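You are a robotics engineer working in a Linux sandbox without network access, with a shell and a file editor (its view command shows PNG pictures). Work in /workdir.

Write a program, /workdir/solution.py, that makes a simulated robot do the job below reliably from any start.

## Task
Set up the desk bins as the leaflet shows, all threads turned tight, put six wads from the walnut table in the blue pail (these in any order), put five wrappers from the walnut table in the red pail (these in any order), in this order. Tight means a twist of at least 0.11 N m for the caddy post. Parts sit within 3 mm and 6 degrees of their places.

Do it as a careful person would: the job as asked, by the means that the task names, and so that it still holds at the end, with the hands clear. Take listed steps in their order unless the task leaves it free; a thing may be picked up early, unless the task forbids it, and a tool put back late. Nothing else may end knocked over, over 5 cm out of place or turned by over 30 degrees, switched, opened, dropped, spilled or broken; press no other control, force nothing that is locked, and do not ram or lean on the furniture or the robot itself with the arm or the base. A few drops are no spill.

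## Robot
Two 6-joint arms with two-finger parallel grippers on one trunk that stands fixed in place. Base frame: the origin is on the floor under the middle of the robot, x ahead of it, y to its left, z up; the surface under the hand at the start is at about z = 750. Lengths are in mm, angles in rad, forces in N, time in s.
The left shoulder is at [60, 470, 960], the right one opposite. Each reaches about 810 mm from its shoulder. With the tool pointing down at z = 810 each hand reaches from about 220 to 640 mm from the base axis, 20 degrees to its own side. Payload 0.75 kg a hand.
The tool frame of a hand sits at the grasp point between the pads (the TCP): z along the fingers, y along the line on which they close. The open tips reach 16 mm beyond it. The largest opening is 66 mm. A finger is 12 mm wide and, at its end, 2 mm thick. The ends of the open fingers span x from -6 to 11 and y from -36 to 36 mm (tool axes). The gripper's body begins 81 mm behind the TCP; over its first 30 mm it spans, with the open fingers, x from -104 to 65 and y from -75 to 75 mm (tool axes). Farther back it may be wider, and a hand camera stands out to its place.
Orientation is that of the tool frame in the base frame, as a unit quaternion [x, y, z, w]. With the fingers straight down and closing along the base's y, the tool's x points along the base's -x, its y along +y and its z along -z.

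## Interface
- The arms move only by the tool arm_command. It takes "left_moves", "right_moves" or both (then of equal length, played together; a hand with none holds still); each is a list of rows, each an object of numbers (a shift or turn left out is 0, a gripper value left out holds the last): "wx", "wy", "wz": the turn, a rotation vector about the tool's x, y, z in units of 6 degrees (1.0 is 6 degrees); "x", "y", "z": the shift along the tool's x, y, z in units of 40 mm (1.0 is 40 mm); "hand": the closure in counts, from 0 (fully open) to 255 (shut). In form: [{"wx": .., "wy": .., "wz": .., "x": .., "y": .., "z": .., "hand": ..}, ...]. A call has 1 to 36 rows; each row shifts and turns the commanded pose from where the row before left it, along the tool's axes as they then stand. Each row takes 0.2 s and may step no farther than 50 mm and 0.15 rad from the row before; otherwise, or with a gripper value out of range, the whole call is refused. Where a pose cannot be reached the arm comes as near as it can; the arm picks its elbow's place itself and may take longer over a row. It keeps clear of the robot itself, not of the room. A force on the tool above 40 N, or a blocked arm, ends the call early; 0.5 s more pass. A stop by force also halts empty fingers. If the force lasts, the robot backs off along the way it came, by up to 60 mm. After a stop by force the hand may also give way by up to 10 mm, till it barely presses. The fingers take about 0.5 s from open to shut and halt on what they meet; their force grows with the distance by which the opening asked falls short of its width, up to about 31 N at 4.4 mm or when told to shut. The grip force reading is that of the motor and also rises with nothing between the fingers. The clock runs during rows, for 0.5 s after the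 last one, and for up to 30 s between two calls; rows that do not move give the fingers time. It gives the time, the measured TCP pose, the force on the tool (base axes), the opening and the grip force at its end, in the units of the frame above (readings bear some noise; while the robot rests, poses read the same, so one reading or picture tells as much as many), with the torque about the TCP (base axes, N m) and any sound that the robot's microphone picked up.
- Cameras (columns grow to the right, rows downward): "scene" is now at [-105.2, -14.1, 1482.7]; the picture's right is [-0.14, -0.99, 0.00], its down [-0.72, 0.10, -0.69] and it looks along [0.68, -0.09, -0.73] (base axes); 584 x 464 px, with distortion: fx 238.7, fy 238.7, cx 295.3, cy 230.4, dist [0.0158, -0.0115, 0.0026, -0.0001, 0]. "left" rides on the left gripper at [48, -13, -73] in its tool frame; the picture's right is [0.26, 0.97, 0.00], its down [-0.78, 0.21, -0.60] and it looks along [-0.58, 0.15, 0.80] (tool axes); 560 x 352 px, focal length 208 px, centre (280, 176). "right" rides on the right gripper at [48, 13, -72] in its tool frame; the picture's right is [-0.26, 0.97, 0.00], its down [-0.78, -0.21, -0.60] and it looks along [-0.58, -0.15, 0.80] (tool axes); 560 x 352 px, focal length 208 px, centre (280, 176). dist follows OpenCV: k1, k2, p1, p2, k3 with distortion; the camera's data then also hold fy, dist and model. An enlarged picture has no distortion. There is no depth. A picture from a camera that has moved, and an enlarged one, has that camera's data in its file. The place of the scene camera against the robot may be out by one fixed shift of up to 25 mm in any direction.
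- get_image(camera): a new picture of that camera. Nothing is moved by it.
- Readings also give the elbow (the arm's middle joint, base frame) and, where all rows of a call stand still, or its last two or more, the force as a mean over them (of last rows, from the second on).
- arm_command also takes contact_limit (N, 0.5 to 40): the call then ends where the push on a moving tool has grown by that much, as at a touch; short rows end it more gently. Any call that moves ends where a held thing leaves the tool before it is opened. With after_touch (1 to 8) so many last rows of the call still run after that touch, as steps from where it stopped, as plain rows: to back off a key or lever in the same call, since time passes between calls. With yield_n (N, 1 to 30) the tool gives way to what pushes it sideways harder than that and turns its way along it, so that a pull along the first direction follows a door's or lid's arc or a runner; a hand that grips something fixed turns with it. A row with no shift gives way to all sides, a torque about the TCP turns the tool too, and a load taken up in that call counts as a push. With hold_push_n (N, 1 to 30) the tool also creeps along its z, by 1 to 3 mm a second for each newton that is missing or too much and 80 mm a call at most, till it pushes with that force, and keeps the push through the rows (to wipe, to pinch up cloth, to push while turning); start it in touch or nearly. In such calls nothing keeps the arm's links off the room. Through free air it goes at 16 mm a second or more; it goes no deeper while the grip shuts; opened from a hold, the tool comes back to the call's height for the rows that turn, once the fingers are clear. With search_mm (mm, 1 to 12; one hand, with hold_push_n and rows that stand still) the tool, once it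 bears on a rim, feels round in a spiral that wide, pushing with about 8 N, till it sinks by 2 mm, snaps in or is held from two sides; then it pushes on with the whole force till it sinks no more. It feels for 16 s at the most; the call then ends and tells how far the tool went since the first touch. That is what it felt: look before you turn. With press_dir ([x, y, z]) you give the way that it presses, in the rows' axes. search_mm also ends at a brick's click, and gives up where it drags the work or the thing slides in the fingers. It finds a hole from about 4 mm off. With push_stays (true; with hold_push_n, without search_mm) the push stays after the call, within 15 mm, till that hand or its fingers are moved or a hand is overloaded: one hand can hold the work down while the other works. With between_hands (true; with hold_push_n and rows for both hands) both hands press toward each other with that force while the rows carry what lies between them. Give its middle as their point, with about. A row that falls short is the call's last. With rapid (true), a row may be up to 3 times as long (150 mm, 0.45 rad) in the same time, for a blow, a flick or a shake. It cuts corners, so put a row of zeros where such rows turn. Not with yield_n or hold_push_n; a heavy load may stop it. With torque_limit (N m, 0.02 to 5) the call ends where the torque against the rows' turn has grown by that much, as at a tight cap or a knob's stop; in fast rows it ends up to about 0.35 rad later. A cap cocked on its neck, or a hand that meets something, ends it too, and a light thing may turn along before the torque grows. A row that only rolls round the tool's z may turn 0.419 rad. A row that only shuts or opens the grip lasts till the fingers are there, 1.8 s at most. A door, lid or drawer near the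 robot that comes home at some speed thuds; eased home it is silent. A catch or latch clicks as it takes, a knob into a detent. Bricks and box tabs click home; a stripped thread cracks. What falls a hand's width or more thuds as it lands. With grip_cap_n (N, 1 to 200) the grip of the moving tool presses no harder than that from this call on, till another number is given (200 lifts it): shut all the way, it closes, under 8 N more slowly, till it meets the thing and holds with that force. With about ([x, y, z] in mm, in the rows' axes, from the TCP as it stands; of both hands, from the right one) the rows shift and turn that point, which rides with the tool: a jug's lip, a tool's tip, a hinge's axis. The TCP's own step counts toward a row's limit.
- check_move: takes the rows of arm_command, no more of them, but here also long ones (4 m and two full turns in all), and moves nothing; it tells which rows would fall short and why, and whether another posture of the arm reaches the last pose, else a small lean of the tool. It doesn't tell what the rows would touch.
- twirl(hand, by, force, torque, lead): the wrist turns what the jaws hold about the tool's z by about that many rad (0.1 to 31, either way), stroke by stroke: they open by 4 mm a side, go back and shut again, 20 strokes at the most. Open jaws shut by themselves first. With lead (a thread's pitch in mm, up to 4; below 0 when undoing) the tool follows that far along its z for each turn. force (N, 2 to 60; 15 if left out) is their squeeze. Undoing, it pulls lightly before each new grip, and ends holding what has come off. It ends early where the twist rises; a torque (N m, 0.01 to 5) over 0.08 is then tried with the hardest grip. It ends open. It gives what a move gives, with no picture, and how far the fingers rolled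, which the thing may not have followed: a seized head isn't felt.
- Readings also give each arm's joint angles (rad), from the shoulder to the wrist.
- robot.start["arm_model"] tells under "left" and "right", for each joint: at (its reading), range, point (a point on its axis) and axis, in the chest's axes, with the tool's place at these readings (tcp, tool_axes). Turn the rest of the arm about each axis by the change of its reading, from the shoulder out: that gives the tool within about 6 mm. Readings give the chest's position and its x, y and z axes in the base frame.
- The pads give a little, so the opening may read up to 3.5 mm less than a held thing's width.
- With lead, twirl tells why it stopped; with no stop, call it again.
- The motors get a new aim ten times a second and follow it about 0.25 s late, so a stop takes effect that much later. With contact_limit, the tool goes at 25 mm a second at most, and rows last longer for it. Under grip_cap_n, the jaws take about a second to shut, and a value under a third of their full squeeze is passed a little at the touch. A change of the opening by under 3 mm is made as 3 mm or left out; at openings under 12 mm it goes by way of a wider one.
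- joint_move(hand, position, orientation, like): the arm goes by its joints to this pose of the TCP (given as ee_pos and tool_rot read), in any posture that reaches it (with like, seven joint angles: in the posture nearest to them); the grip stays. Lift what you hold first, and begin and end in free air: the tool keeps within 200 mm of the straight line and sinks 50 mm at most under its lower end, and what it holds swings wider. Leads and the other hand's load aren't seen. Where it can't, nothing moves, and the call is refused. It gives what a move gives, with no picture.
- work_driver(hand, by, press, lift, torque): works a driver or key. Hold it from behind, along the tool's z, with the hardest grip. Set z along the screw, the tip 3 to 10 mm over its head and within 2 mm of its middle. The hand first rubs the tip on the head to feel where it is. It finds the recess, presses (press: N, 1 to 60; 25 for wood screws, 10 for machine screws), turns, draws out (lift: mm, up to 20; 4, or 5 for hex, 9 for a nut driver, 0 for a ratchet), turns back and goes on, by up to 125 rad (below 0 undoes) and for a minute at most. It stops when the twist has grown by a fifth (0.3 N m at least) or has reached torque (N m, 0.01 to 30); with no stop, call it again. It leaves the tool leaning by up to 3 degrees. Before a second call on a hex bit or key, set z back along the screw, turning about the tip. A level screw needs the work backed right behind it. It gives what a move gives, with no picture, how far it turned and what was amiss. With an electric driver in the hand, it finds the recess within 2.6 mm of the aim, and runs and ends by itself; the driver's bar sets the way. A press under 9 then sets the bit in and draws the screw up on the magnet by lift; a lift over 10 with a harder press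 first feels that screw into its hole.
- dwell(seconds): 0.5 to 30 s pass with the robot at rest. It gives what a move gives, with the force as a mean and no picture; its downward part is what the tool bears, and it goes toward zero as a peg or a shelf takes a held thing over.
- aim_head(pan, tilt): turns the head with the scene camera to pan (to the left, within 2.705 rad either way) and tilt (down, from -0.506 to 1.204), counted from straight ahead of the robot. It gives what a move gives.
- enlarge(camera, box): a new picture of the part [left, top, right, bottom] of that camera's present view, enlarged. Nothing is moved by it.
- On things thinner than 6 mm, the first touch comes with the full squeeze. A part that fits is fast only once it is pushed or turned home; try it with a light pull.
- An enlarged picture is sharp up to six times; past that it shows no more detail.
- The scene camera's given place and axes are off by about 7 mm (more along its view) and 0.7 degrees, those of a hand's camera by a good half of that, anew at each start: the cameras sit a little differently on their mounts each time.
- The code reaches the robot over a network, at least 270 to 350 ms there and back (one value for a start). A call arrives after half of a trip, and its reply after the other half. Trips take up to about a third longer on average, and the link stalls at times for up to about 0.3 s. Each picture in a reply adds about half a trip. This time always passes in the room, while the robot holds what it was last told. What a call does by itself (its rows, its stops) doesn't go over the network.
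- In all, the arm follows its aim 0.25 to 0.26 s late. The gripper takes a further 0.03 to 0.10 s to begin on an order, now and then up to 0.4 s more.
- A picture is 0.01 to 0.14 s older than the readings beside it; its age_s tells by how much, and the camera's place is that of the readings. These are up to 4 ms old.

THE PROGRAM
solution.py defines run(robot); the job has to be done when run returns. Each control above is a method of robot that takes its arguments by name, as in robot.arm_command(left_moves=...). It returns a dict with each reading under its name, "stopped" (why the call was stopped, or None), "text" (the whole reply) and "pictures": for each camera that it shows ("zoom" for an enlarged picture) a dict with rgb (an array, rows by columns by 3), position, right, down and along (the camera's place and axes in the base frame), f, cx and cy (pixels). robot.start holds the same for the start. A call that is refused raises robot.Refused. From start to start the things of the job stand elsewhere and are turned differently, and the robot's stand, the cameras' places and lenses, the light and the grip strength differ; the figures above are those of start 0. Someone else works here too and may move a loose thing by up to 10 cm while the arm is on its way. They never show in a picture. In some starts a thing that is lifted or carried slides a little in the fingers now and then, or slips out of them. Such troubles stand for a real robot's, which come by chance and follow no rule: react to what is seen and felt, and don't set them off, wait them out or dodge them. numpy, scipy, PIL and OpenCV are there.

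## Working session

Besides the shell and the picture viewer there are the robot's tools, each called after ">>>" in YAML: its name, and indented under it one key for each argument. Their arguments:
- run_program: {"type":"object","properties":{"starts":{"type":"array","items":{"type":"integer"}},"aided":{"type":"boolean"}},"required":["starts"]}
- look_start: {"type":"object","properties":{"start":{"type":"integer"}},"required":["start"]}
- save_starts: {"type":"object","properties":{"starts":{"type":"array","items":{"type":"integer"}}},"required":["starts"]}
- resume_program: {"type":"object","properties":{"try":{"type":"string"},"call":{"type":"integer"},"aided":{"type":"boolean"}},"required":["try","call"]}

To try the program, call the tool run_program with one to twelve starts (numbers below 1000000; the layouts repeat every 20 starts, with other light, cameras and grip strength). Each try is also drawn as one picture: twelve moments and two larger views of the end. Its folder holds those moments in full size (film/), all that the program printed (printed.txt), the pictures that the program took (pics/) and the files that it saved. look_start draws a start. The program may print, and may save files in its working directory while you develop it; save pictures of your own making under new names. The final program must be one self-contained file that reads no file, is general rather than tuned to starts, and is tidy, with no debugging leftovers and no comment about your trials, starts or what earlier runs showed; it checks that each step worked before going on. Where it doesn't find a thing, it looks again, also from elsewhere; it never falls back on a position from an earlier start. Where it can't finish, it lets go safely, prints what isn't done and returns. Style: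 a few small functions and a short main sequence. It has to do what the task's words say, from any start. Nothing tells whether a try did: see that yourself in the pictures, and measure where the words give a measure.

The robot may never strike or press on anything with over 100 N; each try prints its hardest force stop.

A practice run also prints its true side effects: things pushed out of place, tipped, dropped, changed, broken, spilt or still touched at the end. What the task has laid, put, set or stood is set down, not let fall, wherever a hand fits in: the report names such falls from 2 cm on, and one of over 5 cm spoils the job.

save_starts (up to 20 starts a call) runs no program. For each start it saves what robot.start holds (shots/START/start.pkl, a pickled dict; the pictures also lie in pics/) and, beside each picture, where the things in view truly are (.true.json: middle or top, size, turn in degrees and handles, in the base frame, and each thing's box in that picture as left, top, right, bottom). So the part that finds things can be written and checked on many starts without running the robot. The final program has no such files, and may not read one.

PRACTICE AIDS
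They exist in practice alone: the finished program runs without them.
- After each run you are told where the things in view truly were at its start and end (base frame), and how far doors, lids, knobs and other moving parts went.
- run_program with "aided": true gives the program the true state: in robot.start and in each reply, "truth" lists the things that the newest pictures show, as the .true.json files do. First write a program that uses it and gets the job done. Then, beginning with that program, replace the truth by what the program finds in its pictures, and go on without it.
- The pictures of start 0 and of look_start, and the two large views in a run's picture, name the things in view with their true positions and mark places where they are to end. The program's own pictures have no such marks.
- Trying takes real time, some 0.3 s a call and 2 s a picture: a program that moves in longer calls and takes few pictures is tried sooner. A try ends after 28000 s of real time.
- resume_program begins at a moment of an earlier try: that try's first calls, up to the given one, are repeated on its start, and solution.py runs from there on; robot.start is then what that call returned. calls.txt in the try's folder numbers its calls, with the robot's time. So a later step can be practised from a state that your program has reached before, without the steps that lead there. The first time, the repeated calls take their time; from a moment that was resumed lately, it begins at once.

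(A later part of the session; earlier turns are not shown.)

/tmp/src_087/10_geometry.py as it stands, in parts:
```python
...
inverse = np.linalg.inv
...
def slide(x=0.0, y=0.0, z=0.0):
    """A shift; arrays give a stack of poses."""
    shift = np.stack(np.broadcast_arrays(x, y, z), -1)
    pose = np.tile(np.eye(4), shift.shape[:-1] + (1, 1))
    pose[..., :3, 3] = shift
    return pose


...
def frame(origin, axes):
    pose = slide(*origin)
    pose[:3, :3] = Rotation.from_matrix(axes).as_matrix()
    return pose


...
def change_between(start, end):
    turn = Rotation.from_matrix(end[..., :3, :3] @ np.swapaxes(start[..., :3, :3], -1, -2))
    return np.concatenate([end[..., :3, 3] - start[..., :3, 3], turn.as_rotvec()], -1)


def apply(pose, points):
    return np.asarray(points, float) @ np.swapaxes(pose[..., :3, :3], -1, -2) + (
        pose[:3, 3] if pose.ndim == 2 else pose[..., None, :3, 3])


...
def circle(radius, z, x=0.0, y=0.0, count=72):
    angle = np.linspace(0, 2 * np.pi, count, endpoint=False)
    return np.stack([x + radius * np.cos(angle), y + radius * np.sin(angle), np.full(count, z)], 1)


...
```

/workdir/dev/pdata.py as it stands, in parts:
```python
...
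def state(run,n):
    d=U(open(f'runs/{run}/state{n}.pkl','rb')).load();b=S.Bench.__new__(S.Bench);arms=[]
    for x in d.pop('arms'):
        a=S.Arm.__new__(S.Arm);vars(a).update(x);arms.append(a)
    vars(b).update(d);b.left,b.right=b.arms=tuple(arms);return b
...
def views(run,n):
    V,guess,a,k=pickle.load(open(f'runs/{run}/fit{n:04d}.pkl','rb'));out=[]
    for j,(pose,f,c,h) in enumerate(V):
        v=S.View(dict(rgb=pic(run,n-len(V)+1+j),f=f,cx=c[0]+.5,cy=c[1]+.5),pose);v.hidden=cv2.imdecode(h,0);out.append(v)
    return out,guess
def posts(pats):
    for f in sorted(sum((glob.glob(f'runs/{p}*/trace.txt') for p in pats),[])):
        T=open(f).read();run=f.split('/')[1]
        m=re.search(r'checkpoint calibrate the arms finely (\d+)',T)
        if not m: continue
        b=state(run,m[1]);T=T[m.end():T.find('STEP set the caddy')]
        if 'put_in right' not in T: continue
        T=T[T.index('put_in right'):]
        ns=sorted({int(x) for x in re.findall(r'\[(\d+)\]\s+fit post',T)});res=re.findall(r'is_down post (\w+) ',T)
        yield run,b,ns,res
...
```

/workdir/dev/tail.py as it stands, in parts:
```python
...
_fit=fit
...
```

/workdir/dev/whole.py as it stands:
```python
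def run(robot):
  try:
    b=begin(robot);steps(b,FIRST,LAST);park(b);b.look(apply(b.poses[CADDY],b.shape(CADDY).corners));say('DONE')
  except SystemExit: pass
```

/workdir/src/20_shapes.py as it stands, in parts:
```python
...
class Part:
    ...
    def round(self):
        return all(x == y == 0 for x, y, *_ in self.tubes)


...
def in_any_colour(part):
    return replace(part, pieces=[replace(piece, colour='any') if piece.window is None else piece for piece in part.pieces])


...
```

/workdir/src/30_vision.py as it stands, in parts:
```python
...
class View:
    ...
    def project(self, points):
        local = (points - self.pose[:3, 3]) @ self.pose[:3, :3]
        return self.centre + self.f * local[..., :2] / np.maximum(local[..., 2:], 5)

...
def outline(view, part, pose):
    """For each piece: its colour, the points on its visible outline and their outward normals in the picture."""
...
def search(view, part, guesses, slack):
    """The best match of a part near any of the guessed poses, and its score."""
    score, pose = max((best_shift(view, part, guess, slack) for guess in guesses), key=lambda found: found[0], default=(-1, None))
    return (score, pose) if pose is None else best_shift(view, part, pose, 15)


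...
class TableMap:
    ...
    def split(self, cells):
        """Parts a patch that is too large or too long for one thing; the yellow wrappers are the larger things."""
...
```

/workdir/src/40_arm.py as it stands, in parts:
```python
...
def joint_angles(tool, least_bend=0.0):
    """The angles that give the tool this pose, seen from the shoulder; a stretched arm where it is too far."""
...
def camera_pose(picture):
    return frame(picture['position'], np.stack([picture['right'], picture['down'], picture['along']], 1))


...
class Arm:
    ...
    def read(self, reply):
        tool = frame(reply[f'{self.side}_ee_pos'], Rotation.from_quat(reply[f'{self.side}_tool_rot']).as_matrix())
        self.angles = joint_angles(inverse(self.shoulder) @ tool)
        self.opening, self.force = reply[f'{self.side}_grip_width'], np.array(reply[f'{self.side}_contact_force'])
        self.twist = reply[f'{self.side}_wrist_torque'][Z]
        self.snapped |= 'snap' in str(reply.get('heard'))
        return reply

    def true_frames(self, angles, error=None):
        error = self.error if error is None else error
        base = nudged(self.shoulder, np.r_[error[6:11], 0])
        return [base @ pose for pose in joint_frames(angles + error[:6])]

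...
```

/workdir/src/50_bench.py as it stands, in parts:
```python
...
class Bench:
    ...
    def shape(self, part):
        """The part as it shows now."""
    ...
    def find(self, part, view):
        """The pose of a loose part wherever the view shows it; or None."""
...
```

```bash
cd /workdir && W=390 python3 dev/pic.py 095_start195:287,288,296,297,306,307,317,318,330,331,358,359 4; cat src/40_arm.py | sed -n 95,274p
```

```text
        self.given_mount = frame((48.1, -12.7 * self.sign, -72.7), np.transpose(
            [[0.256 * self.sign, 0.9666, 0], [-0.7755, 0.2054 * self.sign, -0.597], [-0.5772, 0.1528 * self.sign, 0.8022]]))
        self.mount = self.given_mount
        self.wide = View(robot.start['pictures'][side], self.mount)
        self.error, self.sightings = np.zeros(len(ERROR_SPREAD)), []
        self.home = joint_angles(slide(220, 50 * self.sign, 120) @ DOWN)
        self.load, self.load_pose = None, None  # the part in the hand and its pose in the tool's frame
        self.snapped = False
        self.read(robot.start)
        self.aim, self.trim = self.angles - droop(self.angles), np.zeros(6)  # the command, and what it needs beyond the droop

    def read(self, reply):
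        tool = frame(reply[f'{self.side}_ee_pos'], Rotation.from_quat(reply[f'{self.side}_tool_rot']).as_matrix())
        self.angles = joint_angles(inverse(self.shoulder) @ tool)
        self.opening, self.force = reply[f'{self.side}_grip_width'], np.array(reply[f'{self.side}_contact_force'])
        self.twist = reply[f'{self.side}_wrist_torque'][Z]
        self.snapped |= 'snap' in str(reply.get('heard'))
        return reply

    def true_frames(self, angles, error=None):
        error = self.error if error is None else error
        base = nudged(self.shoulder, np.r_[error[6:11], 0])
        return [base @ pose for pose in joint_frames(angles + error[:6])]

    def angles_for(self, pose, least_bend=0.0):
        base = nudged(self.shoulder, np.r_[self.error[6:11], 0])
        return joint_angles(inverse(base) @ pose, least_bend) - self.error[:6]

    def bearing(self, pose):
        return np.arctan2(pose[..., 1, 3] - self.shoulder[1, 3], pose[..., 0, 3] - self.shoulder[0, 3])

    @property
    def pose(self):
        return self.true_frames(self.angles)[-1]

    def command(self, rows, **options):
        reply = self.read(self.robot.arm_command(**{f'{self.side}_moves': rows}, **options))
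        if reply['stopped'] or 'out of reach' in reply['text']:
            self.aim = self.angles - droop(self.angles) + self.trim
        if self.load and 'left the tool' in str(reply['stopped']):
            name, self.load = self.load.name, None
            self.back_out(min(self.opening + 16, 66))
            raise Trouble(f'the {name} has slipped out of the fingers')
        return reply

    def send(self, aims, **options):
        """Runs the command through these joint angles, one to a row; gives why it was stopped, or None."""
        poses = joint_frames(np.vstack([self.aim, aims]))[-1]
        steps = change_between(np.eye(4), inverse(poses[:-1]) @ poses[1:]) / np.repeat([40, 6 * DEG], 3)
        rows = [dict(zip(('x', 'y', 'z', 'wx', 'wy', 'wz'), map(float, step))) for step in steps]
        for first in range(0, len(rows), 36):
            reply = self.command(rows[first:first + 36], **options)
            if reply['stopped'] or 'out of reach' in reply['text']:
                return reply['stopped'] or 'out of reach'
        self.aim = aims[-1]
        return None

    def give(self, force):
        """How far the joints give under this force on the tool."""
        *joints, tool = self.true_frames(self.angles)
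        levers = [np.cross(joint[:3, axis], tool[:3, 3] - joint[:3, 3]) for joint, axis in zip(joints, JOINT_AXES)]
        return np.array(levers) @ force / STIFFNESS

    def weigh(self):
        """Takes the trim of the two joints that bear the arm from the force reading."""
        self.trim[1:3] = (self.aim + self.give(self.force) + droop(self.angles) - self.angles)[1:3]

    def follow(self, path, speed=40, push=0.0, **options):
        """Moves through a list of joint angles at so many mm a row; the command leads each joint by its friction."""
        path = np.vstack([self.angles, path])
        lead = self.trim - droop(path[1:]) + STICTION * np.tanh(np.diff(path, axis=0) / (0.1 * DEG)) - self.give([0, 0, push])
        aims = np.vstack([self.aim, np.stack([path[:-1] + lead, path[1:] + lead], 1).reshape(-1, 6)])
        return self.send(paced(aims, speed), **options)

    def line(self, start, end):
        """The joint angles along the straight line between two poses, or as near to it as the arm reaches."""
        change = change_between(start, end)
        count = 2 + int(max(np.linalg.norm(change[:3]) / 20, np.linalg.norm(change[3:]) / 0.15))
        return self.angles_for(np.array([nudged(start, change * share) for share in np.linspace(0, 1, count)]), LOWEST[2] - 0.06)

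    def go(self, pose, speed=15, **options):
        return self.follow(self.line(self.pose, pose)[1:], speed, **options)

    def settle(self, pose, tolerance=0.9, tries=3):
        """Corrects the command until the tool has come to this pose; a fading sway frees the joints from their friction."""
        goal = self.angles_for(pose, LOWEST[2] - 0.06)
        for _ in range(tries):
            off = change_between(self.pose, pose)
            miss = max(*abs(off[:3] / [1, 1, 2]), 100 * np.linalg.norm(off[3:]))
            aims = goal - droop(goal) + self.trim + SWAY
            if miss < tolerance or self.send(np.vstack([paced([self.aim, aims[0]], 40), aims[1:]])):
                break
            self.trim = self.trim + 0.7 * (goal - self.angles)

    def insist(self, pose):
        """Leads the command on by what the tool lacks of this pose on the level, as when friction holds its load back."""
        for _ in range(4):
            off = change_between(self.pose, pose) * [1, 1, 0, 0, 0, 1]
            if np.linalg.norm(off[:2]) > 2.5 or abs(off[5]) > 1.5 * DEG:
                self.send(paced([self.aim, self.aim + self.angles_for(nudged(self.pose, off)) - self.angles], 12))

    def roll(self, angle, step, **options):
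        """Turns the last joint alone to this angle, by so much a row."""
        aims = np.linspace(self.aim, np.r_[self.aim[:5], angle], 2 + int(abs(angle - self.aim[5]) / step))
        return self.send(np.vstack([aims[1:], aims[-1]]), **options)

    def relax(self):
        """Takes the command back to where the tool is, so that it presses on nothing; the last joint keeps its aim."""
        self.weigh()
        self.send(paced(np.array([self.aim, np.r_[(self.angles - droop(self.angles) + self.trim)[:5], self.aim[5]]]), 20))

    def grip(self, opening, **options):
        """Opens the fingers that far; 0 shuts them on what lies between."""
        if opening == 0 or abs(opening - self.opening) > 2:
            self.command([{'hand': float(np.interp(opening, (0, 19, 35, 50, 66), (255, 180, 120, 60, 0)))}], **options)
        return self.opening

    def back_out(self, opening):
        self.grip(opening)
        self.go(self.pose @ slide(z=-45))

    def rest_at(self, angles):
        """Ends a move with a joint move, after which the commanded pose is known again."""
        tool = self.shoulder @ joint_frames(angles)[-1]
        with contextlib.suppress(self.robot.Refused):
            self.read(self.robot.joint_move(hand=self.side, position=tool[:3, 3].tolist(),
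                                            orientation=Rotation.from_matrix(tool[:3, :3]).as_quat().tolist()))
            self.aim, self.trim = angles, np.zeros(6)

    def hide(self, view, whole_arm=False):
        """Marks where the fingers, or all of the arm, stand in a view."""
        for side in (1, -1):
            fingers = finger_points(self.opening - 1.6, side, (16, -20, -48)) * [1.1, 1.04, 1.03]
            view.cover(apply(self.pose, fingers), view.hidden)
        if whole_arm:
            frames = self.true_frames(self.angles)
            for pose, box in [(frames[-1], box) for box in HAND_BOXES] + [(frames[2], ((-42, 42), (-42, 42), (0, FOREARM + 40)))]:
                view.cover(apply(pose, block(*box)), view.hidden)
        return view

    def look(self, points):
        """An enlarged view of these points from the hand's camera."""
        picture = zoom(self.robot, self.side, self.wide, self.wide.project(apply(inverse(self.pose), points)))
        self.angles = joint_angles(inverse(self.shoulder) @ camera_pose(picture) @ inverse(self.given_mount))
        return self.hide(View(picture, self.pose @ nudged(self.mount, self.error[11:])))

    def find_fingers(self):
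        """Finds where the camera sits on the hand, from its pictures of the fingertips."""
        sights = []
        for opening in (36, 50, 66):
            self.grip(opening)
            picture = zoom(self.robot, self.side, self.wide, self.wide.project(block((-15, 20), (-46, 46), (-5, 16))))
            sights.append((View(picture, self.given_mount), self.opening))
        self.mount = fit_mount(sights, self.given_mount)

    def calibrate(self):
        """Fits the arm's errors to all sightings: joint angles, a landmark's pose in the camera and its true pose."""
        angles, seen, true = map(np.array, zip(*self.sightings))

        def misses(scaled):
            error = scaled * ERROR_SPREAD
            off = change_between(true, self.true_frames(angles, error)[-1] @ nudged(self.mount, error[11:]) @ seen)
            return np.r_[(off / [0.6, 0.6, 0.8, 0.3 * DEG, 0.3 * DEG, 0.15 * DEG]).ravel(), scaled]

        self.error = least_squares(misses, self.error / ERROR_SPREAD, loss='soft_l1', f_scale=1.5).x * ERROR_SPREAD


def fit_mount(sights, mount):
    guess = slide(*mount[:3, 3])
    shifts = block(*[np.arange(-11, 11.1)] * 3)
    scores = 0
    for view, opening in sights:
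        for _, points, normals in finger_edges(view, opening, guess):
            pixels = view.project(apply(guess, points[::2]) + shifts[:, None])
            step = sample(view.rgb, pixels + 4 * normals[::2]) - sample(view.rgb, pixels - 4 * normals[::2])
            scores = scores + np.minimum(np.linalg.norm(step, axis=2), 25).sum(1)
    found, _ = fit(sights, slide(*shifts[scores.argmax()]) @ guess, np.repeat([3, 0.15 * DEG], 3), (1.5, 1, 0.6), finger_edges)
    return guess @ inverse(found) @ mount
```

View /tmp/m.png

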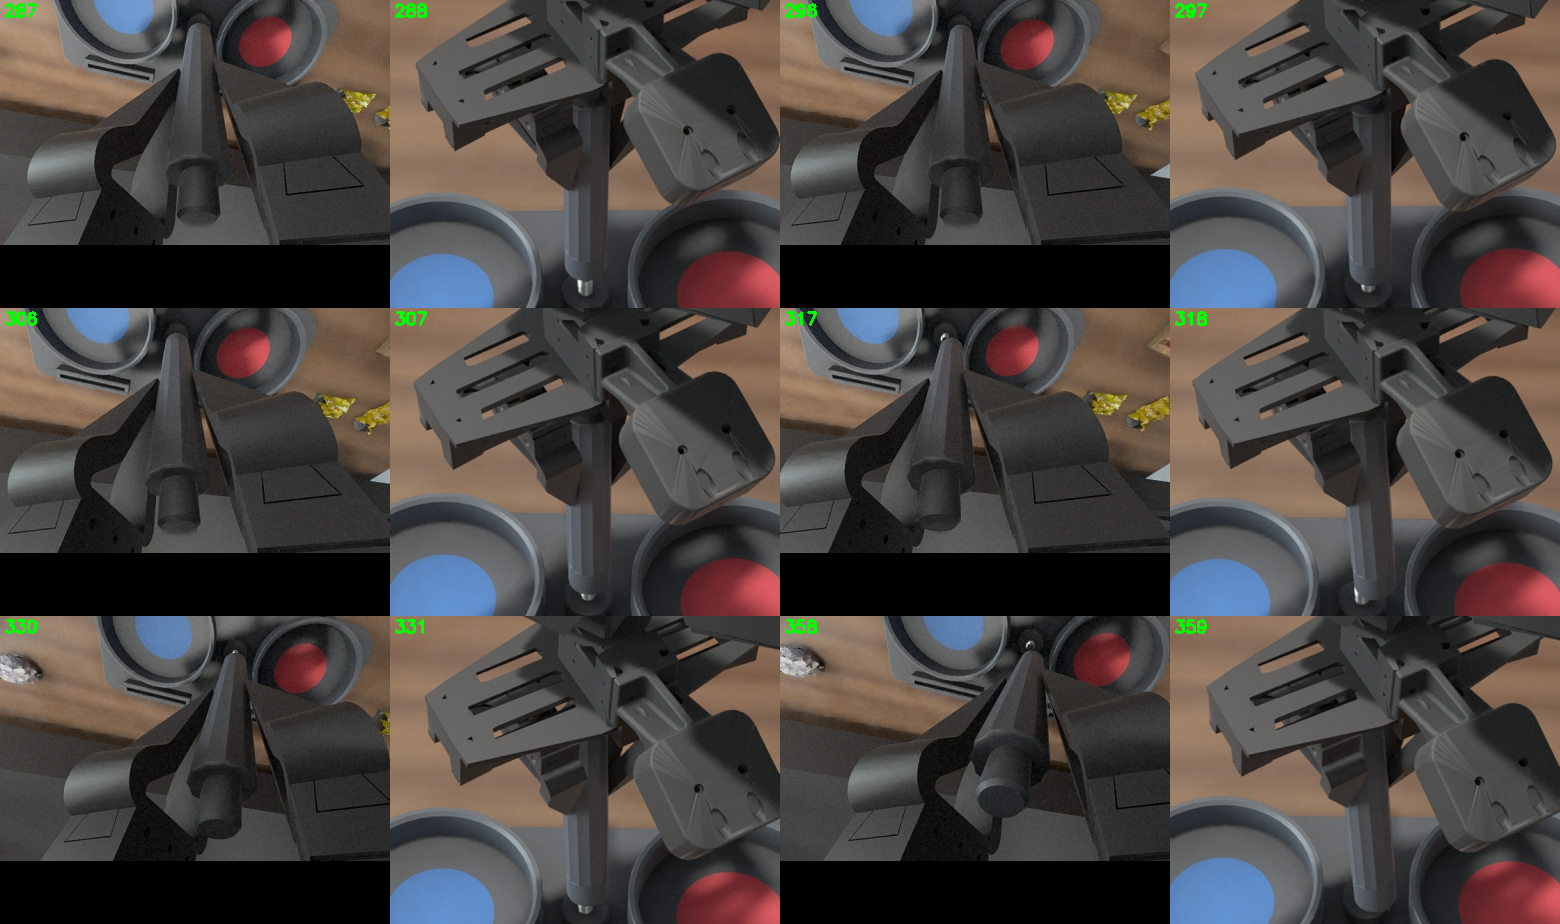

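```bash
cd /workdir && sed -n 150,221p src/60_routes.py; cat > /tmp/z.py <<'E'
exec(open('/workdir/dev/pdata.py').read())
np.set_printoptions(precision=1,suppress=True)
rows=[]
for f in sorted(sum((glob.glob(f'runs/{p}*/trace.txt') for p in ('079','086','090','092','093','095')),[])):
    run=f.split('/')[1];T=open(f).read()
    m=re.search(r'checkpoint calibrate the arms finely (\d+)',T)
    if not m: continue
    try: b=state(run,m[1])
    except Exception as e: continue
    a=b.right;T=T[m.end():]
    def corr(p):
        raw=S.slide(*p)@S.DOWN
        ang=S.joint_angles(S.inverse(a.shoulder)@raw);return (a.true_frames(ang)[-1]-raw)[2,3]
    P=lambda s:np.array(s.split(),float)
    g=re.search(r"grip_cap_n': 200\} p=\[([^\]]+)\] F=\[([^\]]+)\]",T)
    d=re.search(r"p=\[([^\]]+)\] F=\[([^\]]+)\][^\n]*\n\[\d+\]\s+is_down post (\w+) (\S+)<",T)
    if not(g and d): continue
    pg,pd=P(g[1]),P(d[1])
    # contacts of right hand on table
    C=[(P(x),P(F)[2]) for x,F in re.findall(r"arm_c r n=1 \{'grip_cap_n': 12\} p=\[([^\]]+)\] F=\[([^\]]+)\]",T[T.find('STEP put wrapper 1'):])]
    e=[p[2]+corr(p)-766 for p,F in C if F>5]
    rows.append((run,float(d[4]),P(d[2])[2],pd[2]-pg[2]-8,corr(pg),corr(pd),len(a.sightings),np.array(e)))
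for r in sorted(rows,key=lambda r:r[1]): print(r[0][-7:],'h %.1f F %.0f raw %.1f c_rack %.1f c_stud %.1f n %d'%r[1:7],r[7])
E
python3 /tmp/z.py
```

```text
    for lookout in LOOKOUTS if bench.failures else ():
        look_down_on(bench, lookout)
        if part in bench.poses:
            return
    raise Trouble(f'the {part.name} is not to be seen')


# ---------------------------------------------------------------- calibrating the arms

def viewpoints(bench, arm, count, margin):
    """Joint angles that show the caddy to the hand's camera, as unlike each other and the earlier ones as may be."""
    angles = views_onto(bench, arm, bench.poses[CADDY], 58 * DEG, (190, 380), margin)
    chosen = [sighting[0] for sighting in arm.sightings] or [arm.home]
    for _ in range(min(count, len(angles))):
        unlike = np.linalg.norm((angles[:, None] - chosen) * [1.5, 1.5, 1.5, 1.2, 1.2, 0.5], axis=2).min(1)
        chosen.append(angles[unlike.argmax()])
    return sorted(chosen[max(len(arm.sightings), 1):], key=lambda angles: angles[5])


def sight_caddy(bench, arm):
    """Finds the caddy in the hand's camera, and refits the arm's errors so that it lies where the scene camera saw it."""
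    caddy, rough = bench.poses[CADDY], len(arm.sightings) < 3
    view = arm.look(apply(caddy, block((-150, 150), (-74, 74), (0, 30)) * (1.35 if rough else 1.05)))
    guess = search(view, CADDY, [caddy @ spin(Z, turn * DEG) for turn in (-6, 0, 6)], 70)[1] if rough else caddy
    pose, share = fit([(view, CADDY)], guess, FREE, (14, 8, 4, 2, 1.2, 1.2) if rough else (6, 4, 2, 1.2, 1.2))
    if share > 0.6 and distance(pose, caddy) < (25 if arm.sightings else 50):
        arm.sightings.append((arm.angles, inverse(view.pose) @ pose, caddy))
        arm.calibrate()


def calibrate(bench, arm, sightings, margin):
    """Shows the caddy to the hand's camera till the arm has so many sightings of it."""
    for _ in range(5):
        if len(arm.sightings) >= sightings:
            return
        caddy, before = bench.poses[CADDY], (list(arm.sightings), arm.error)
        for angles in viewpoints(bench, arm, sightings + 1 - len(arm.sightings), margin):
            travel(bench, arm, angles, margin=margin - 10)
            sight_caddy(bench, arm)
        look_round(bench)
        if distance(bench.poses[CADDY], caddy) > 3:  # someone has moved it meanwhile
            arm.sightings, arm.error = before
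    raise Trouble(f"the {arm.side} hand's camera does not find the caddy")


def get_ready(bench):
    for arm in bench.arms:
        start = arm.pose
        arm.follow(np.vstack([arm.line(start, slide(z=max(1040 - start[2, 3], 0)) @ start), arm.home]))
        arm.rest_at(arm.home)
    bench.aim_head()
    seen = bench.find_caddy(bench.overview(), FREE)
    bench.place_caddy(seen)
    bench.wide.pose = bench.poses[CADDY] @ inverse(seen) @ bench.wide.pose
    bench.survey()
    for arm in bench.arms:
        arm.find_fingers()


def calibrate_arms(bench, sightings, margin):
    """Calibrates both arms; what they then share of an offset is the scene camera's, and is taken out of all that is known."""
    for arm in bench.arms:
        calibrate(bench, arm, sightings, margin)
    offset = (bench.left.error[6:8] + bench.right.error[6:8]) / 2
    back = slide(*-offset)
    bench.wide.pose, bench.leaflet = back @ bench.wide.pose, bench.leaflet - offset
    bench.poses = {part: back @ pose for part, pose in bench.poses.items()}
    for arm in bench.arms:
        arm.error[6:8] -= offset
        arm.sightings = [(angles, seen, back @ true) for angles, seen, true in arm.sightings]


tart128 h 2.5 F 2 raw 5.1 c_rack 0.8 c_stud 0.7 n 10 [0.5 0.3]
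tart180 h 2.5 F 0 raw 4.6 c_rack -0.7 c_stud 0.1 n 10 [-0.5 -0.3 -0.5]
tart105 h 2.7 F -2 raw 5.5 c_rack -1.1 c_stud -0.6 n 10 [-1.  -1.4]
tart100 h 3.5 F 0 raw 4.6 c_rack -1.0 c_stud 0.6 n 10 [-0.1  0.2 -0.9]
tart117 h 3.6 F 2 raw 5.5 c_rack 0.1 c_stud 0.7 n 10 []
tart199 h 3.6 F -1 raw 4.9 c_rack -0.1 c_stud 2.0 n 10 [0.2 0.6 0.9 1. ]
tart163 h 3.7 F 0 raw 4.8 c_rack -0.9 c_stud 0.4 n 10 [-0.3 -0.4]
tart136 h 3.9 F 2 raw 6.8 c_rack -0.5 c_stud -2.3 n 10 [-0.1 -0.5 -0.6]
tart169 h 4.0 F 2 raw 6.7 c_rack 0.4 c_stud -1.4 n 10 [ 0.6  0.8 -0.1  0.3]
tart170 h 4.5 F 2 raw 4.4 c_rack -0.8 c_stud 0.7 n 10 [-0.2 -0.5 -1. ]
tart198 h 4.5 F 4 raw 9.5 c_rack 0.5 c_stud -3.2 n 10 [0.4 0.7 0.4]
tart135 h 4.6 F -1 raw 5.4 c_rack -1.5 c_stud -0.2 n 10 [-1.3 -1.5 -0.9]
tart176 h 4.6 F 0 raw 6.8 c_rack 0.3 c_stud -1.1 n 10 [0.9 0.5 0.1]
tart201 h 4.6 F -1 raw 4.2 c_rack -1.1 c_stud 2.5 n 10 [-0.4 -0.7]
tart161 h 4.7 F 0 raw 3.1 c_rack -1.1 c_stud 2.3 n 10 []
start99 h 4.9 F -2 raw 5.6 c_rack -0.3 c_stud 1.6 n 10 [-0.1  0.2  0.3  0.7]
tart193 h 5.1 F 2 raw 5.6 c_rack -0.5 c_stud 1.5 n 10 [-0.4 -0.2 -0.5]
tart101 h 5.2 F 3 raw 3.5 c_rack -1.6 c_stud 2.5 n 10 [-0.4 -0.8]
tart132 h 5.2 F 3 raw 6.8 c_rack -1.1 c_stud -0.2 n 10 [-0.5 -0.3]
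tart159 h 5.2 F -2 raw 6.2 c_rack 0.1 c_stud 2.0 n 10 [0.2 0.4 0.5 0.8]
tart104 h 5.3 F 4 raw 5.0 c_rack -0.5 c_stud -0.1 n 10 [-0.1 -0.2 -0.4]
tart140 h 5.3 F 3 raw 4.8 c_rack -0.3 c_stud 0.1 n 10 [ 0.2  0.  -0.3]
tart173 h 5.3 F 2 raw 3.4 c_rack -1.5 c_stud 1.3 n 10 [-1.2 -1.2 -1.2]
tart191 h 5.4 F 3 raw 4.3 c_rack -1.9 c_stud 0.4 n 10 [-0.3 -0.1 -0.9]
tart102 h 5.5 F 4 raw 3.0 c_rack -0.8 c_stud 1.6 n 10 [-0.   0.4  0.2  0.  -0.4]
tart139 h 5.5 F 4 raw 3.3 c_rack 0.2 c_stud 2.3 n 10 [0.9 0.8 0.9 1.3]
tart182 h 5.5 F 6 raw 3.2 c_rack 0.3 c_stud 1.8 n 10 [0.9 1.1 0.8 0.3]
tart143 h 5.6 F 6 raw 4.5 c_rack -0.6 c_stud 0.3 n 10 [-0.2 -0.1]
tart172 h 5.6 F 9 raw 4.6 c_rack -1.4 c_stud 0.3 n 10 [-1.2 -0.7]
tart183 h 5.6 F 6 raw 4.6 c_rack -1.2 c_stud -0.2 n 10 [-1.  -0.7]
tart186 h 5.6 F 5 raw 7.1 c_rack -0.7 c_stud -0.9 n 10 [-0.9 -0.6 -0.8]
tart188 h 5.6 F 6 raw 5.4 c_rack -1.1 c_stud 0.0 n 10 [-0.8 -1. ]
tart202 h 5.6 F 3 raw 3.2 c_rack -0.3 c_stud 1.8 n 10 [ 0.6  0.6  0.8 -0.   0.2]
tart145 h 5.7 F 8 raw 5.0 c_rack -1.4 c_stud -0.1 n 10 [-1.  -1.6]
tart162 h 5.7 F 8 raw 3.3 c_rack -1.2 c_stud 1.7 n 10 [-0.4 -0.1 -0.3 -0.5]
tart168 h 5.7 F 8 raw 5.2 c_rack 0.4 c_stud 1.0 n 10 [0.9 0.1]
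tart171 h 5.7 F 9 raw 7.4 c_rack -0.3 c_stud 1.1 n 10 [0.7 0.7 0.4]
tart177 h 5.7 F 2 raw 5.4 c_rack -0.3 c_stud 0.8 n 10 []
tart179 h 5.7 F 1 raw 3.5 c_rack 0.3 c_stud 1.8 n 10 [0.4 0.5 0.8 0.7 0.7]
start70 h 5.7 F 10 raw 4.3 c_rack -0.5 c_stud 0.7 n 10 [-0.2 -0.3 -0.5]
tart111 h 5.8 F 4 raw 4.6 c_rack -2.0 c_stud 0.9 n 10 [ 0.2  0.7 -0.3]
tart142 h 5.8 F 5 raw 3.4 c_rack -0.6 c_stud 1.6 n 10 [-0.1 -0.2 -0.4 -0.4  0.1 -0.2]
tart158 h 5.8 F 5 raw 10.5 c_rack -0.9 c_stud -3.5 n 10 [-0.4 -0.5 -0.1]
tart167 h 5.8 F 2 raw 7.6 c_rack -0.1 c_stud -2.3 n 10 [ 0.1  0.  -1.3]
tart185 h 5.8 F 7 raw 5.2 c_rack -0.4 c_stud -0.4 n 10 [-0.3 -0.3]
tart190 h 5.8 F 3 raw 4.4 c_rack -0.5 c_stud 1.0 n 10 [ 0.3 -0.1 -0.6]
tart196 h 5.8 F 1 raw 6.7 c_rack -0.3 c_stud -1.6 n 10 [ 0.5 -0.1 -0.3 -0.9 -0.4]
tart146 h 5.9 F 6 raw 5.6 c_rack -0.3 c_stud -0.6 n 10 [-0.3 -0.6 -0.3]
tart164 h 5.9 F 3 raw 5.1 c_rack -0.2 c_stud 0.6 n 10 [-0.2 -0.   0.1]
tart165 h 5.9 F 2 raw 7.9 c_rack 0.2 c_stud 0.3 n 10 [0.7 0.2]
tart178 h 5.9 F 3 raw 9.4 c_rack -1.0 c_stud -3.7 n 10 [-0.6 -0.8 -0.1 -0.8]
tart187 h 5.9 F 2 raw 7.5 c_rack -2.3 c_stud -3.0 n 10 []
tart192 h 5.9 F 6 raw 4.7 c_rack -0.4 c_stud 0.3 n 10 [0.4 0.1]
tart194 h 5.9 F 3 raw 4.1 c_rack -1.8 c_stud 0.6 n 10 [-1.5 -0.9 -0.9]
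tart200 h 6.0 F 1 raw 4.6 c_rack -0.4 c_stud 0.7 n 10 [ 0.1  0.3 -0.1]
tart110 h 6.1 F 3 raw 4.6 c_rack 0.6 c_stud 1.0 n 10 [1.1 0.4 0.2]
tart160 h 6.1 F 2 raw 4.6 c_rack -0.3 c_stud 0.1 n 10 [ 0.2  0.2 -0.3]
tart181 h 6.1 F 4 raw 2.2 c_rack -1.6 c_stud 3.0 n 10 [-0.5 -0.8]
tart184 h 6.1 F 10 raw 5.1 c_rack 0.2 c_stud 0.4 n 10 [0.7 0.1 0.1]
tart203 h 6.1 F 3 raw 4.5 c_rack -1.0 c_stud 0.1 n 10 [-1.  -0.5 -0.4]
tart107 h 6.2 F 2 raw 7.5 c_rack 0.3 c_stud -1.7 n 10 [ 0.7  0.9 -0.2]
tart133 h 6.2 F 4 raw 3.7 c_rack -0.6 c_stud 2.1 n 10 [-0.  -0.3]
tart189 h 6.3 F 6 raw 17.1 c_rack 0.1 c_stud -1.5 n 10 [ 0.7  0.4  0.3 -0.3]
tart197 h 6.5 F 6 raw 5.2 c_rack -0.4 c_stud 0.3 n 10 []
tart106 h 7.1 F 0 raw 8.6 c_rack -0.5 c_stud -0.9 n 10 [-0.  -0.1 -1.1]
tart175 h 7.5 F 2 raw 7.0 c_rack -1.0 c_stud 0.1 n 10 [-1.1 -1.1 -0.6]
tart195 h 9.1 F 14 raw 4.6 c_rack -0.3 c_stud 1.0 n 10 []
tart159 h 12.2 F 15 raw 13.2 c_rack -0.3 c_stud 1.4 n 10 []
tart166 h 13.7 F 11 raw 14.2 c_rack 0.3 c_stud -0.8 n 10 [ 0.7  0.5 -0.1]
tart103 h 13.8 F 10 raw 12.9 c_rack -1.4 c_stud -0.0 n 10 [-1.2 -1. ]
tart138 h 14.2 F 14 raw 17.8 c_rack 0.6 c_stud -3.4 n 10 [1.3 1.1 0.8]
tart174 h 14.5 F 13 raw 12.0 c_rack -1.8 c_stud 0.8 n 10 [-0.9 -0.6]
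```

```bash
cd /workdir && grep -n "fit" dev/whole.py dev/tail.py | head; cat > /tmp/z2.py <<'E'
exec(open('/workdir/dev/pdata.py').read())
np.set_printoptions(precision=1,suppress=True)
for run,b,ns,res in posts(['095_start195','095_start192','093_start180','086_start128','092_start171']):
    V,guess=views(run,ns[0]);part=S.in_any_colour(S.replace(S.POST,sunk=0.))
    print(run,ns[0],guess[:3,3])
    for sel in ([0,1],[0],[1]):
        pose,share=S._fit([(V[k],part) for k in sel],guess,S.IN_HAND,(4,3,2,1.2));print('   ',sel,S.change_between(guess,pose)[:3],round(share,2))
    if '195' in run:
        ims=[]
        pose,share=S._fit([(v,part) for v in V],guess,S.IN_HAND,(4,3,2,1.2))
        for v in V:
            im=(255*(v.rgb/255)**.6).astype(np.uint8)[:,:,::-1].copy();im=cv2.resize(im,None,fx=1.5,fy=1.5)
            for P,c in((guess,(0,255,0)),(pose,(0,0,255))):
                for col,pts,n in S.outline(v,part,P):
                    for p in v.project(S.apply(P,pts)): cv2.circle(im,tuple((p*1.5+.25).round().astype(int)),1,c,-1)
            ims.append(cv2.copyMakeBorder(im,0,720-im.shape[0],0,0,0))
        cv2.imwrite('/tmp/m.png',np.hstack(ims))
E
python3 /tmp/z2.py
```

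```text
dev/tail.py:47:_fit=fit
dev/tail.py:49:def fit(sights,guess,*a,**k):
dev/tail.py:50:    pose,share=_fit(sights,guess,*a,**k)
dev/tail.py:53:            log('  fit',sights[0][1].name,show(pose),'d',change_between(guess,pose)/[1,1,1,DEG,DEG,DEG],f'share {share:.2f}',*[f"TRUE {t['centre']} y{t.get('yaw')} t{t.get('tilt')}".replace('.0','') for t in SPY.truth or () if 'centre' in t and getattr(NAMES.get(t['name']),'name',0)==sights[0][1].name])
dev/tail.py:54:            if DUMP and sights[0][1].name in DUMP: pickle.dump(([(v.pose,v.f,v.centre,cv2.imencode('.png',v.hidden)[1]) for v,_ in sights],guess,a,k),open(f'fit{SPY.n:04d}.pkl','wb'))
dev/tail.py:60:                cv2.imwrite(f'fit{SPY.n:04d}_{j}.jpg',im)
086_start128 224 [357.1   1.  793.4]
    [0, 1] [-0.7 -1.8 -1.5] 0.7
    [0] [ 0.3 -0.6 -0.8] 0.67
    [1] [-0.2 -1.6  2.3] 0.93
092_start171 248 [356.    1.9 792.3]
    [0, 1] [ 0.4 -0.5 -2.4] 0.97
    [0] [ 0.8 -0.1 -2.2] 0.98
    [1] [-2.  -0.5  1.5] 0.98
093_start180 244 [385.1  12.7 773.2]
    [0, 1] [ 0.9 -1.   0.3] 0.25
    [0] [-0.4 -1.4 -0.3] 0.39
    [1] [ 0.8 -0.8  0.5] 0.21
095_start192 263 [383.5   5.4 775.8]
    [0, 1] [ 0.6 -0.5 -0.8] 0.32
    [0] [-0.7 -1.  -1.4] 0.49
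    [1] [0.3 1.1 0.2] 0.14
095_start195 288 [356.4  -0.5 792.1]
    [0, 1] [0.5 0.2 0.3] 0.88
    [0] [-0.1 -0.1  0.2] 0.94
    [1] [-0.6  0.2  1.9] 0.89
```

View /tmp/m.png

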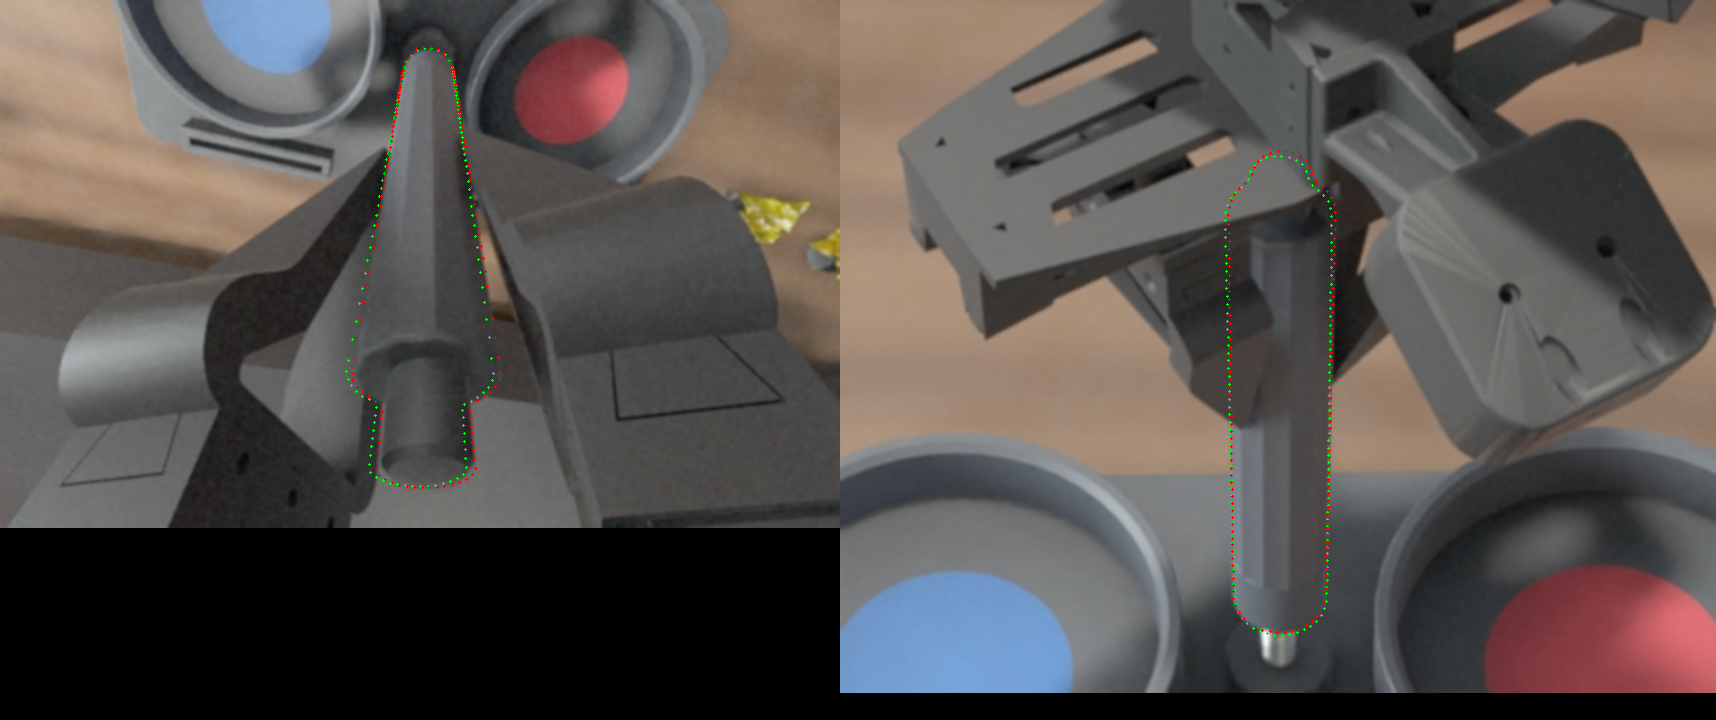

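```bash
cd /workdir && cat > /tmp/z3.py <<'E'
exec(open('/workdir/dev/pdata.py').read())
np.set_printoptions(precision=1,suppress=True)
def creep(run,lim=None):
    T=open(f'runs/{run}/trace.txt').read()
    m=re.search(r'checkpoint calibrate the arms finely (\d+)',T);b=state(run,m[1])
    calls={int(l.split()[0]):l for l in open(f'runs/{run}/calls.txt')}
    Z=sorted(glob.glob(f'runs/{run}/pics/*_zoom.json'),key=lambda f:int(os.path.basename(f).split('_')[0]))
    E=[c for c in calls if 'enlarge' in calls[c]];J=dict(zip(E[len(E)-len(Z):],Z));out=[]
    for m in re.finditer(r'\[(\d+)\]\s+arm_c (\w) n=(\d+)[^\n]*?p=\[([^\]]+)\]',T):
        c=int(m[1])+1
        if c in J:
            j=json.load(open(J[c]));a=b.right if m[2]=='r' else b.left
            p=(S.camera_pose(j)@S.inverse(a.given_mount))[:3,3]-np.array(m[4].split(),float)
            if np.linalg.norm(p)<30: out.append((c,m[2],p))
    return out
for c,s,p in creep('095_start195'):
    if 250<c<400: print(c,s,p)
for run in sorted(glob.glob('runs/09[35]_*')):
    o=creep(run[5:]);P=np.array([p for *_,p in o]);print(run,len(P),np.percentile(P[:,2],[0,10,50,90,100]),np.percentile(np.linalg.norm(P[:,:2],axis=1),[50,90,100]))
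E
python3 /tmp/z3.py; grep -n "arm.look\|watcher.look" src/*
```

```text
251 l [ 0.4  0.1 -0.3]
253 l [ 1.7 -0.1 -0.4]
255 l [ 1.1 -0.6  0.1]
263 r [ 2.6  0.1 -2.8]
265 r [ 1.2  3.9 -0.7]
267 r [-0.   2.  -2.8]
269 r [ 0.3  1.3 -3.7]
271 r [ 4.1  1.4 -1. ]
279 r [-1.1  0.7 -3.6]
287 r [-1.6 -0.3 -3.6]
296 r [-1.6 -0.7 -2.2]
306 r [-1.4 -0.4 -2.4]
317 r [-1.7 -0.7 -3.1]
330 r [-1.2 -0.1 -2.6]
342 r [-1.2  0.3 -2.8]
358 r [-1.5 -0.3 -3.2]
370 r [-1.2 -0.2 -3.3]
383 r [ 0.4  0.9 -2.3]
runs/093_start180 96 [-1.5 -0.7 -0.1  0.6  1.4] [1.  1.6 3.1]
runs/093_start181 96 [-1.6 -0.8 -0.1  0.6  1.2] [0.8 1.2 2. ]
runs/093_start182 109 [-1.1 -0.6 -0.   0.6  1.4] [0.9 1.6 3. ]
runs/093_start183 95 [-1.2 -0.7 -0.1  0.7  1.4] [1.1 2.1 3.9]
runs/093_start184 95 [-1.2 -0.6 -0.   0.9  1.3] [1.  1.6 2.2]
runs/093_start185 104 [-2.2 -0.8  0.   0.9  1.8] [0.9 1.6 3.8]
runs/093_start186 87 [-1.4 -0.7 -0.1  0.4  1.3] [0.8 1.8 3.5]
runs/093_start187 80 [-1.4 -0.5  0.   0.8  1.3] [0.6 1.2 1.6]
runs/093_start188 92 [-1.2 -0.7 -0.1  0.6  1.2] [0.8 1.3 2.7]
runs/093_start189 97 [-1.7 -0.6  0.1  0.7  2.5] [1.  2.  4.2]
runs/093_start190 103 [-1.6 -0.8 -0.2  0.7  1.6] [1.1 1.6 2.3]
runs/093_start191 93 [-1.3 -0.6  0.1  0.7  1.6] [0.9 1.6 2.2]
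runs/095_start192 89 [-1.8 -0.9 -0.1  0.7  1.5] [0.9 1.4 1.9]
runs/095_start193 96 [-1.9 -1.  -0.1  0.5  1.6] [0.9 1.5 3. ]
runs/095_start194 97 [-1.1 -0.6 -0.1  0.5  1.5] [0.9 2.  3.4]
runs/095_start195 95 [-3.9 -3.3 -0.7 -0.1  0.6] [1.4 2.5 4.3]
runs/095_start196 106 [-1.5 -0.8 -0.   0.5  1.1] [0.7 1.3 4.7]
runs/095_start197 88 [-2.  -1.1 -0.4  0.3  2.3] [1.3 2.4 4.1]
runs/095_start198 97 [-1.7 -0.8  0.   0.6  1.2] [0.9 1.6 2.2]
runs/095_start199 93 [-1.6 -0.7 -0.   0.5  2.1] [0.7 1.2 3. ]
runs/095_start200 93 [-1.6 -0.6 -0.1  0.5  1. ] [0.9 1.3 3.5]
runs/095_start201 96 [-1.6 -0.8 -0.   0.6  1.7] [0.7 1.3 1.9]
runs/095_start202 94 [-1.6 -0.8  0.1  0.8  1.5] [1.  1.9 3.4]
runs/095_start203 93 [-2.1 -0.8 -0.2  0.5  1.4] [0.9 1.9 3.9]
src/60_routes.py:143:        view, span = arm.look(apply(place, circle(170, 0))), np.array([-190, 190])
src/60_routes.py:172:    view = arm.look(apply(caddy, block((-150, 150), (-74, 74), (0, 30)) * (1.35 if rough else 1.05)))
src/70_handling.py:113:    table_map = TableMap(arm.look(apply(guess, circle(70, 10))), guess[0, 3] + span, guess[1, 3] + span, bench.kit())
src/70_handling.py:131:        view, shape = arm.look(apply(guess, part.corners * [1.2, 1.2, 1])), bench.shape(part)
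src/70_handling.py:236:    sights = [(arm.look(corners), part)]
src/80_steps.py:26:    views = arm.look(apply(guess, shape.corners)), bench.look(apply(guess, shape.corners))
```

>>> save_starts:
  starts: [195,197]

```text
shots/195: start.pkl, pics/000_scene.true.json, pics/000_right.true.json, pics/000_left.true.json
shots/197: start.pkl, pics/000_scene.true.json, pics/000_right.true.json, pics/000_left.true.json
```

```bash
cd /workdir && sed -n 84,98p src/40_arm.py; cat > /tmp/z4.py <<'E'
exec(open('/workdir/dev/pdata.py').read())
np.set_printoptions(precision=2,suppress=True)
from scipy.spatial.transform import Rotation
for f in sorted(glob.glob('shots/*/start.pkl'),key=lambda f:int(f.split('/')[1])):
    s=pickle.load(open(f,'rb'));o=[]
    for side,sg in(('left',1),('right',-1)):
        tool=S.frame(s[side+'_ee_pos'],Rotation.from_quat(s[side+'_tool_rot']).as_matrix())
        gm=S.frame((48.1, -12.7 * sg, -72.7), np.transpose([[0.256 * sg, 0.9666, 0], [-0.7755, 0.2054 * sg, -0.597], [-0.5772, 0.1528 * sg, 0.8022]]))
        o.append(S.change_between(gm,S.inverse(tool)@S.camera_pose(s['pictures'][side]))/[1,1,1,S.DEG,S.DEG,S.DEG])
    print(f.split('/')[1],*o)
E
python3 /tmp/z4.py | tail -30
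```

```text
    extent = size * np.clip(((np.ptp(pixels, axis=0) + 2 * margin) / size).max(), 0.07, 1)
    corner = np.clip((pixels.min(0) + pixels.max(0) - extent) / 2, 0, size - extent)
    return robot.enlarge(camera=camera, box=[*map(float, corner), *map(float, corner + extent)])['pictures']['zoom']


class Arm:
    """Moves an arm to true poses, making up for its calibrated errors and for the friction in its joints."""

    def __init__(self, robot, side):
        self.robot, self.side, self.sign = robot, side, 1 if side == 'left' else -1
        self.shoulder = slide(60, 470 * self.sign, 960)
        self.given_mount = frame((48.1, -12.7 * self.sign, -72.7), np.transpose(
            [[0.256 * self.sign, 0.9666, 0], [-0.7755, 0.2054 * self.sign, -0.597], [-0.5772, 0.1528 * self.sign, 0.8022]]))
        self.mount = self.given_mount
        self.wide = View(robot.start['pictures'][side], self.mount)
0 [-0.7   0.58  0.16  0.07  0.01 -0.11] [ 0.01  0.71 -0.83  0.04  0.03 -0.07]
1 [ 0.88 -0.14  0.38  0.04  0.02 -0.01] [ 0.61 -0.1  -0.68 -0.05 -0.02  0.02]
2 [ 0.2  -0.98  0.13  0.08 -0.   -0.04] [-0.15 -0.24 -0.31  0.09  0.    0.07]
3 [ 0.53  0.58  0.14 -0.01  0.14  0.04] [0.65 0.22 0.03 0.01 0.05 0.11]
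4 [ 0.8  -0.43  0.37  0.02  0.01 -0.11] [ 0.18 -0.14 -0.15 -0.01  0.03 -0.04]
5 [ 1.04 -0.16  0.41 -0.11 -0.06  0.03] [ 0.49  0.11 -0.57  0.    0.08  0.06]
6 [-0.15  0.77  0.38  0.02 -0.02  0.07] [ 0.38  0.46 -0.5   0.07 -0.03 -0.01]
7 [ 0.18 -1.48  0.28 -0.12  0.16 -0.07] [-0.05 -0.24 -0.3  -0.03  0.06 -0.03]
8 [ 0.73 -0.62  0.22  0.04 -0.03 -0.04] [ 0.01 -0.45 -0.64  0.06  0.    0.03]
9 [-1.    0.08  0.17  0.01  0.02 -0.04] [-0.3   0.51 -0.13  0.04 -0.04  0.01]
10 [ 0.78  0.22  0.1   0.02  0.08 -0.05] [ 0.33 -0.19 -0.47  0.01  0.08 -0.03]
11 [ 1.15 -0.53  0.07  0.05 -0.14 -0.07] [ 0.06 -0.59 -0.53 -0.05 -0.11 -0.03]
12 [ 1.   -0.02  0.38 -0.02  0.13 -0.01] [ 0.48 -0.03 -0.1   0.08  0.09  0.02]
13 [-0.95 -0.17  0.28 -0.09 -0.08 -0.02] [-0.42  0.45 -0.66 -0.05 -0.05  0.03]
14 [-0.21  0.83  0.11 -0.07  0.08  0.06] [ 0.21  0.56 -0.45 -0.05  0.05  0.13]
15 [ 1.41 -0.92  0.88  0.06  0.05 -0.04] [ 0.39 -0.48 -0.41  0.01  0.1   0.06]
16 [ 0.83 -0.88  0.09 -0.06  0.05 -0.03] [ 0.11  0.1  -0.42  0.02  0.06  0.07]
17 [ 1.13  0.38  0.29 -0.08  0.03 -0.06] [ 0.6   0.37 -0.2   0.04 -0.03  0.03]
18 [-0.88 -0.77  0.27 -0.02  0.15 -0.14] [-0.27  0.   -0.63 -0.01  0.15 -0.11]
19 [-0.66 -1.01  0.2  -0.14  0.05  0.09] [-0.17  0.31 -0.38 -0.08  0.06  0.08]
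195 [-1.37 -0.26 -0.06  0.05  0.08 -0.03] [-2.53 -0.31  2.19  0.01  0.08  0.03]
197 [-1.07  0.38  0.27  0.08  0.09  0.02] [0.74 0.73 0.26 0.   0.06 0.04]
```

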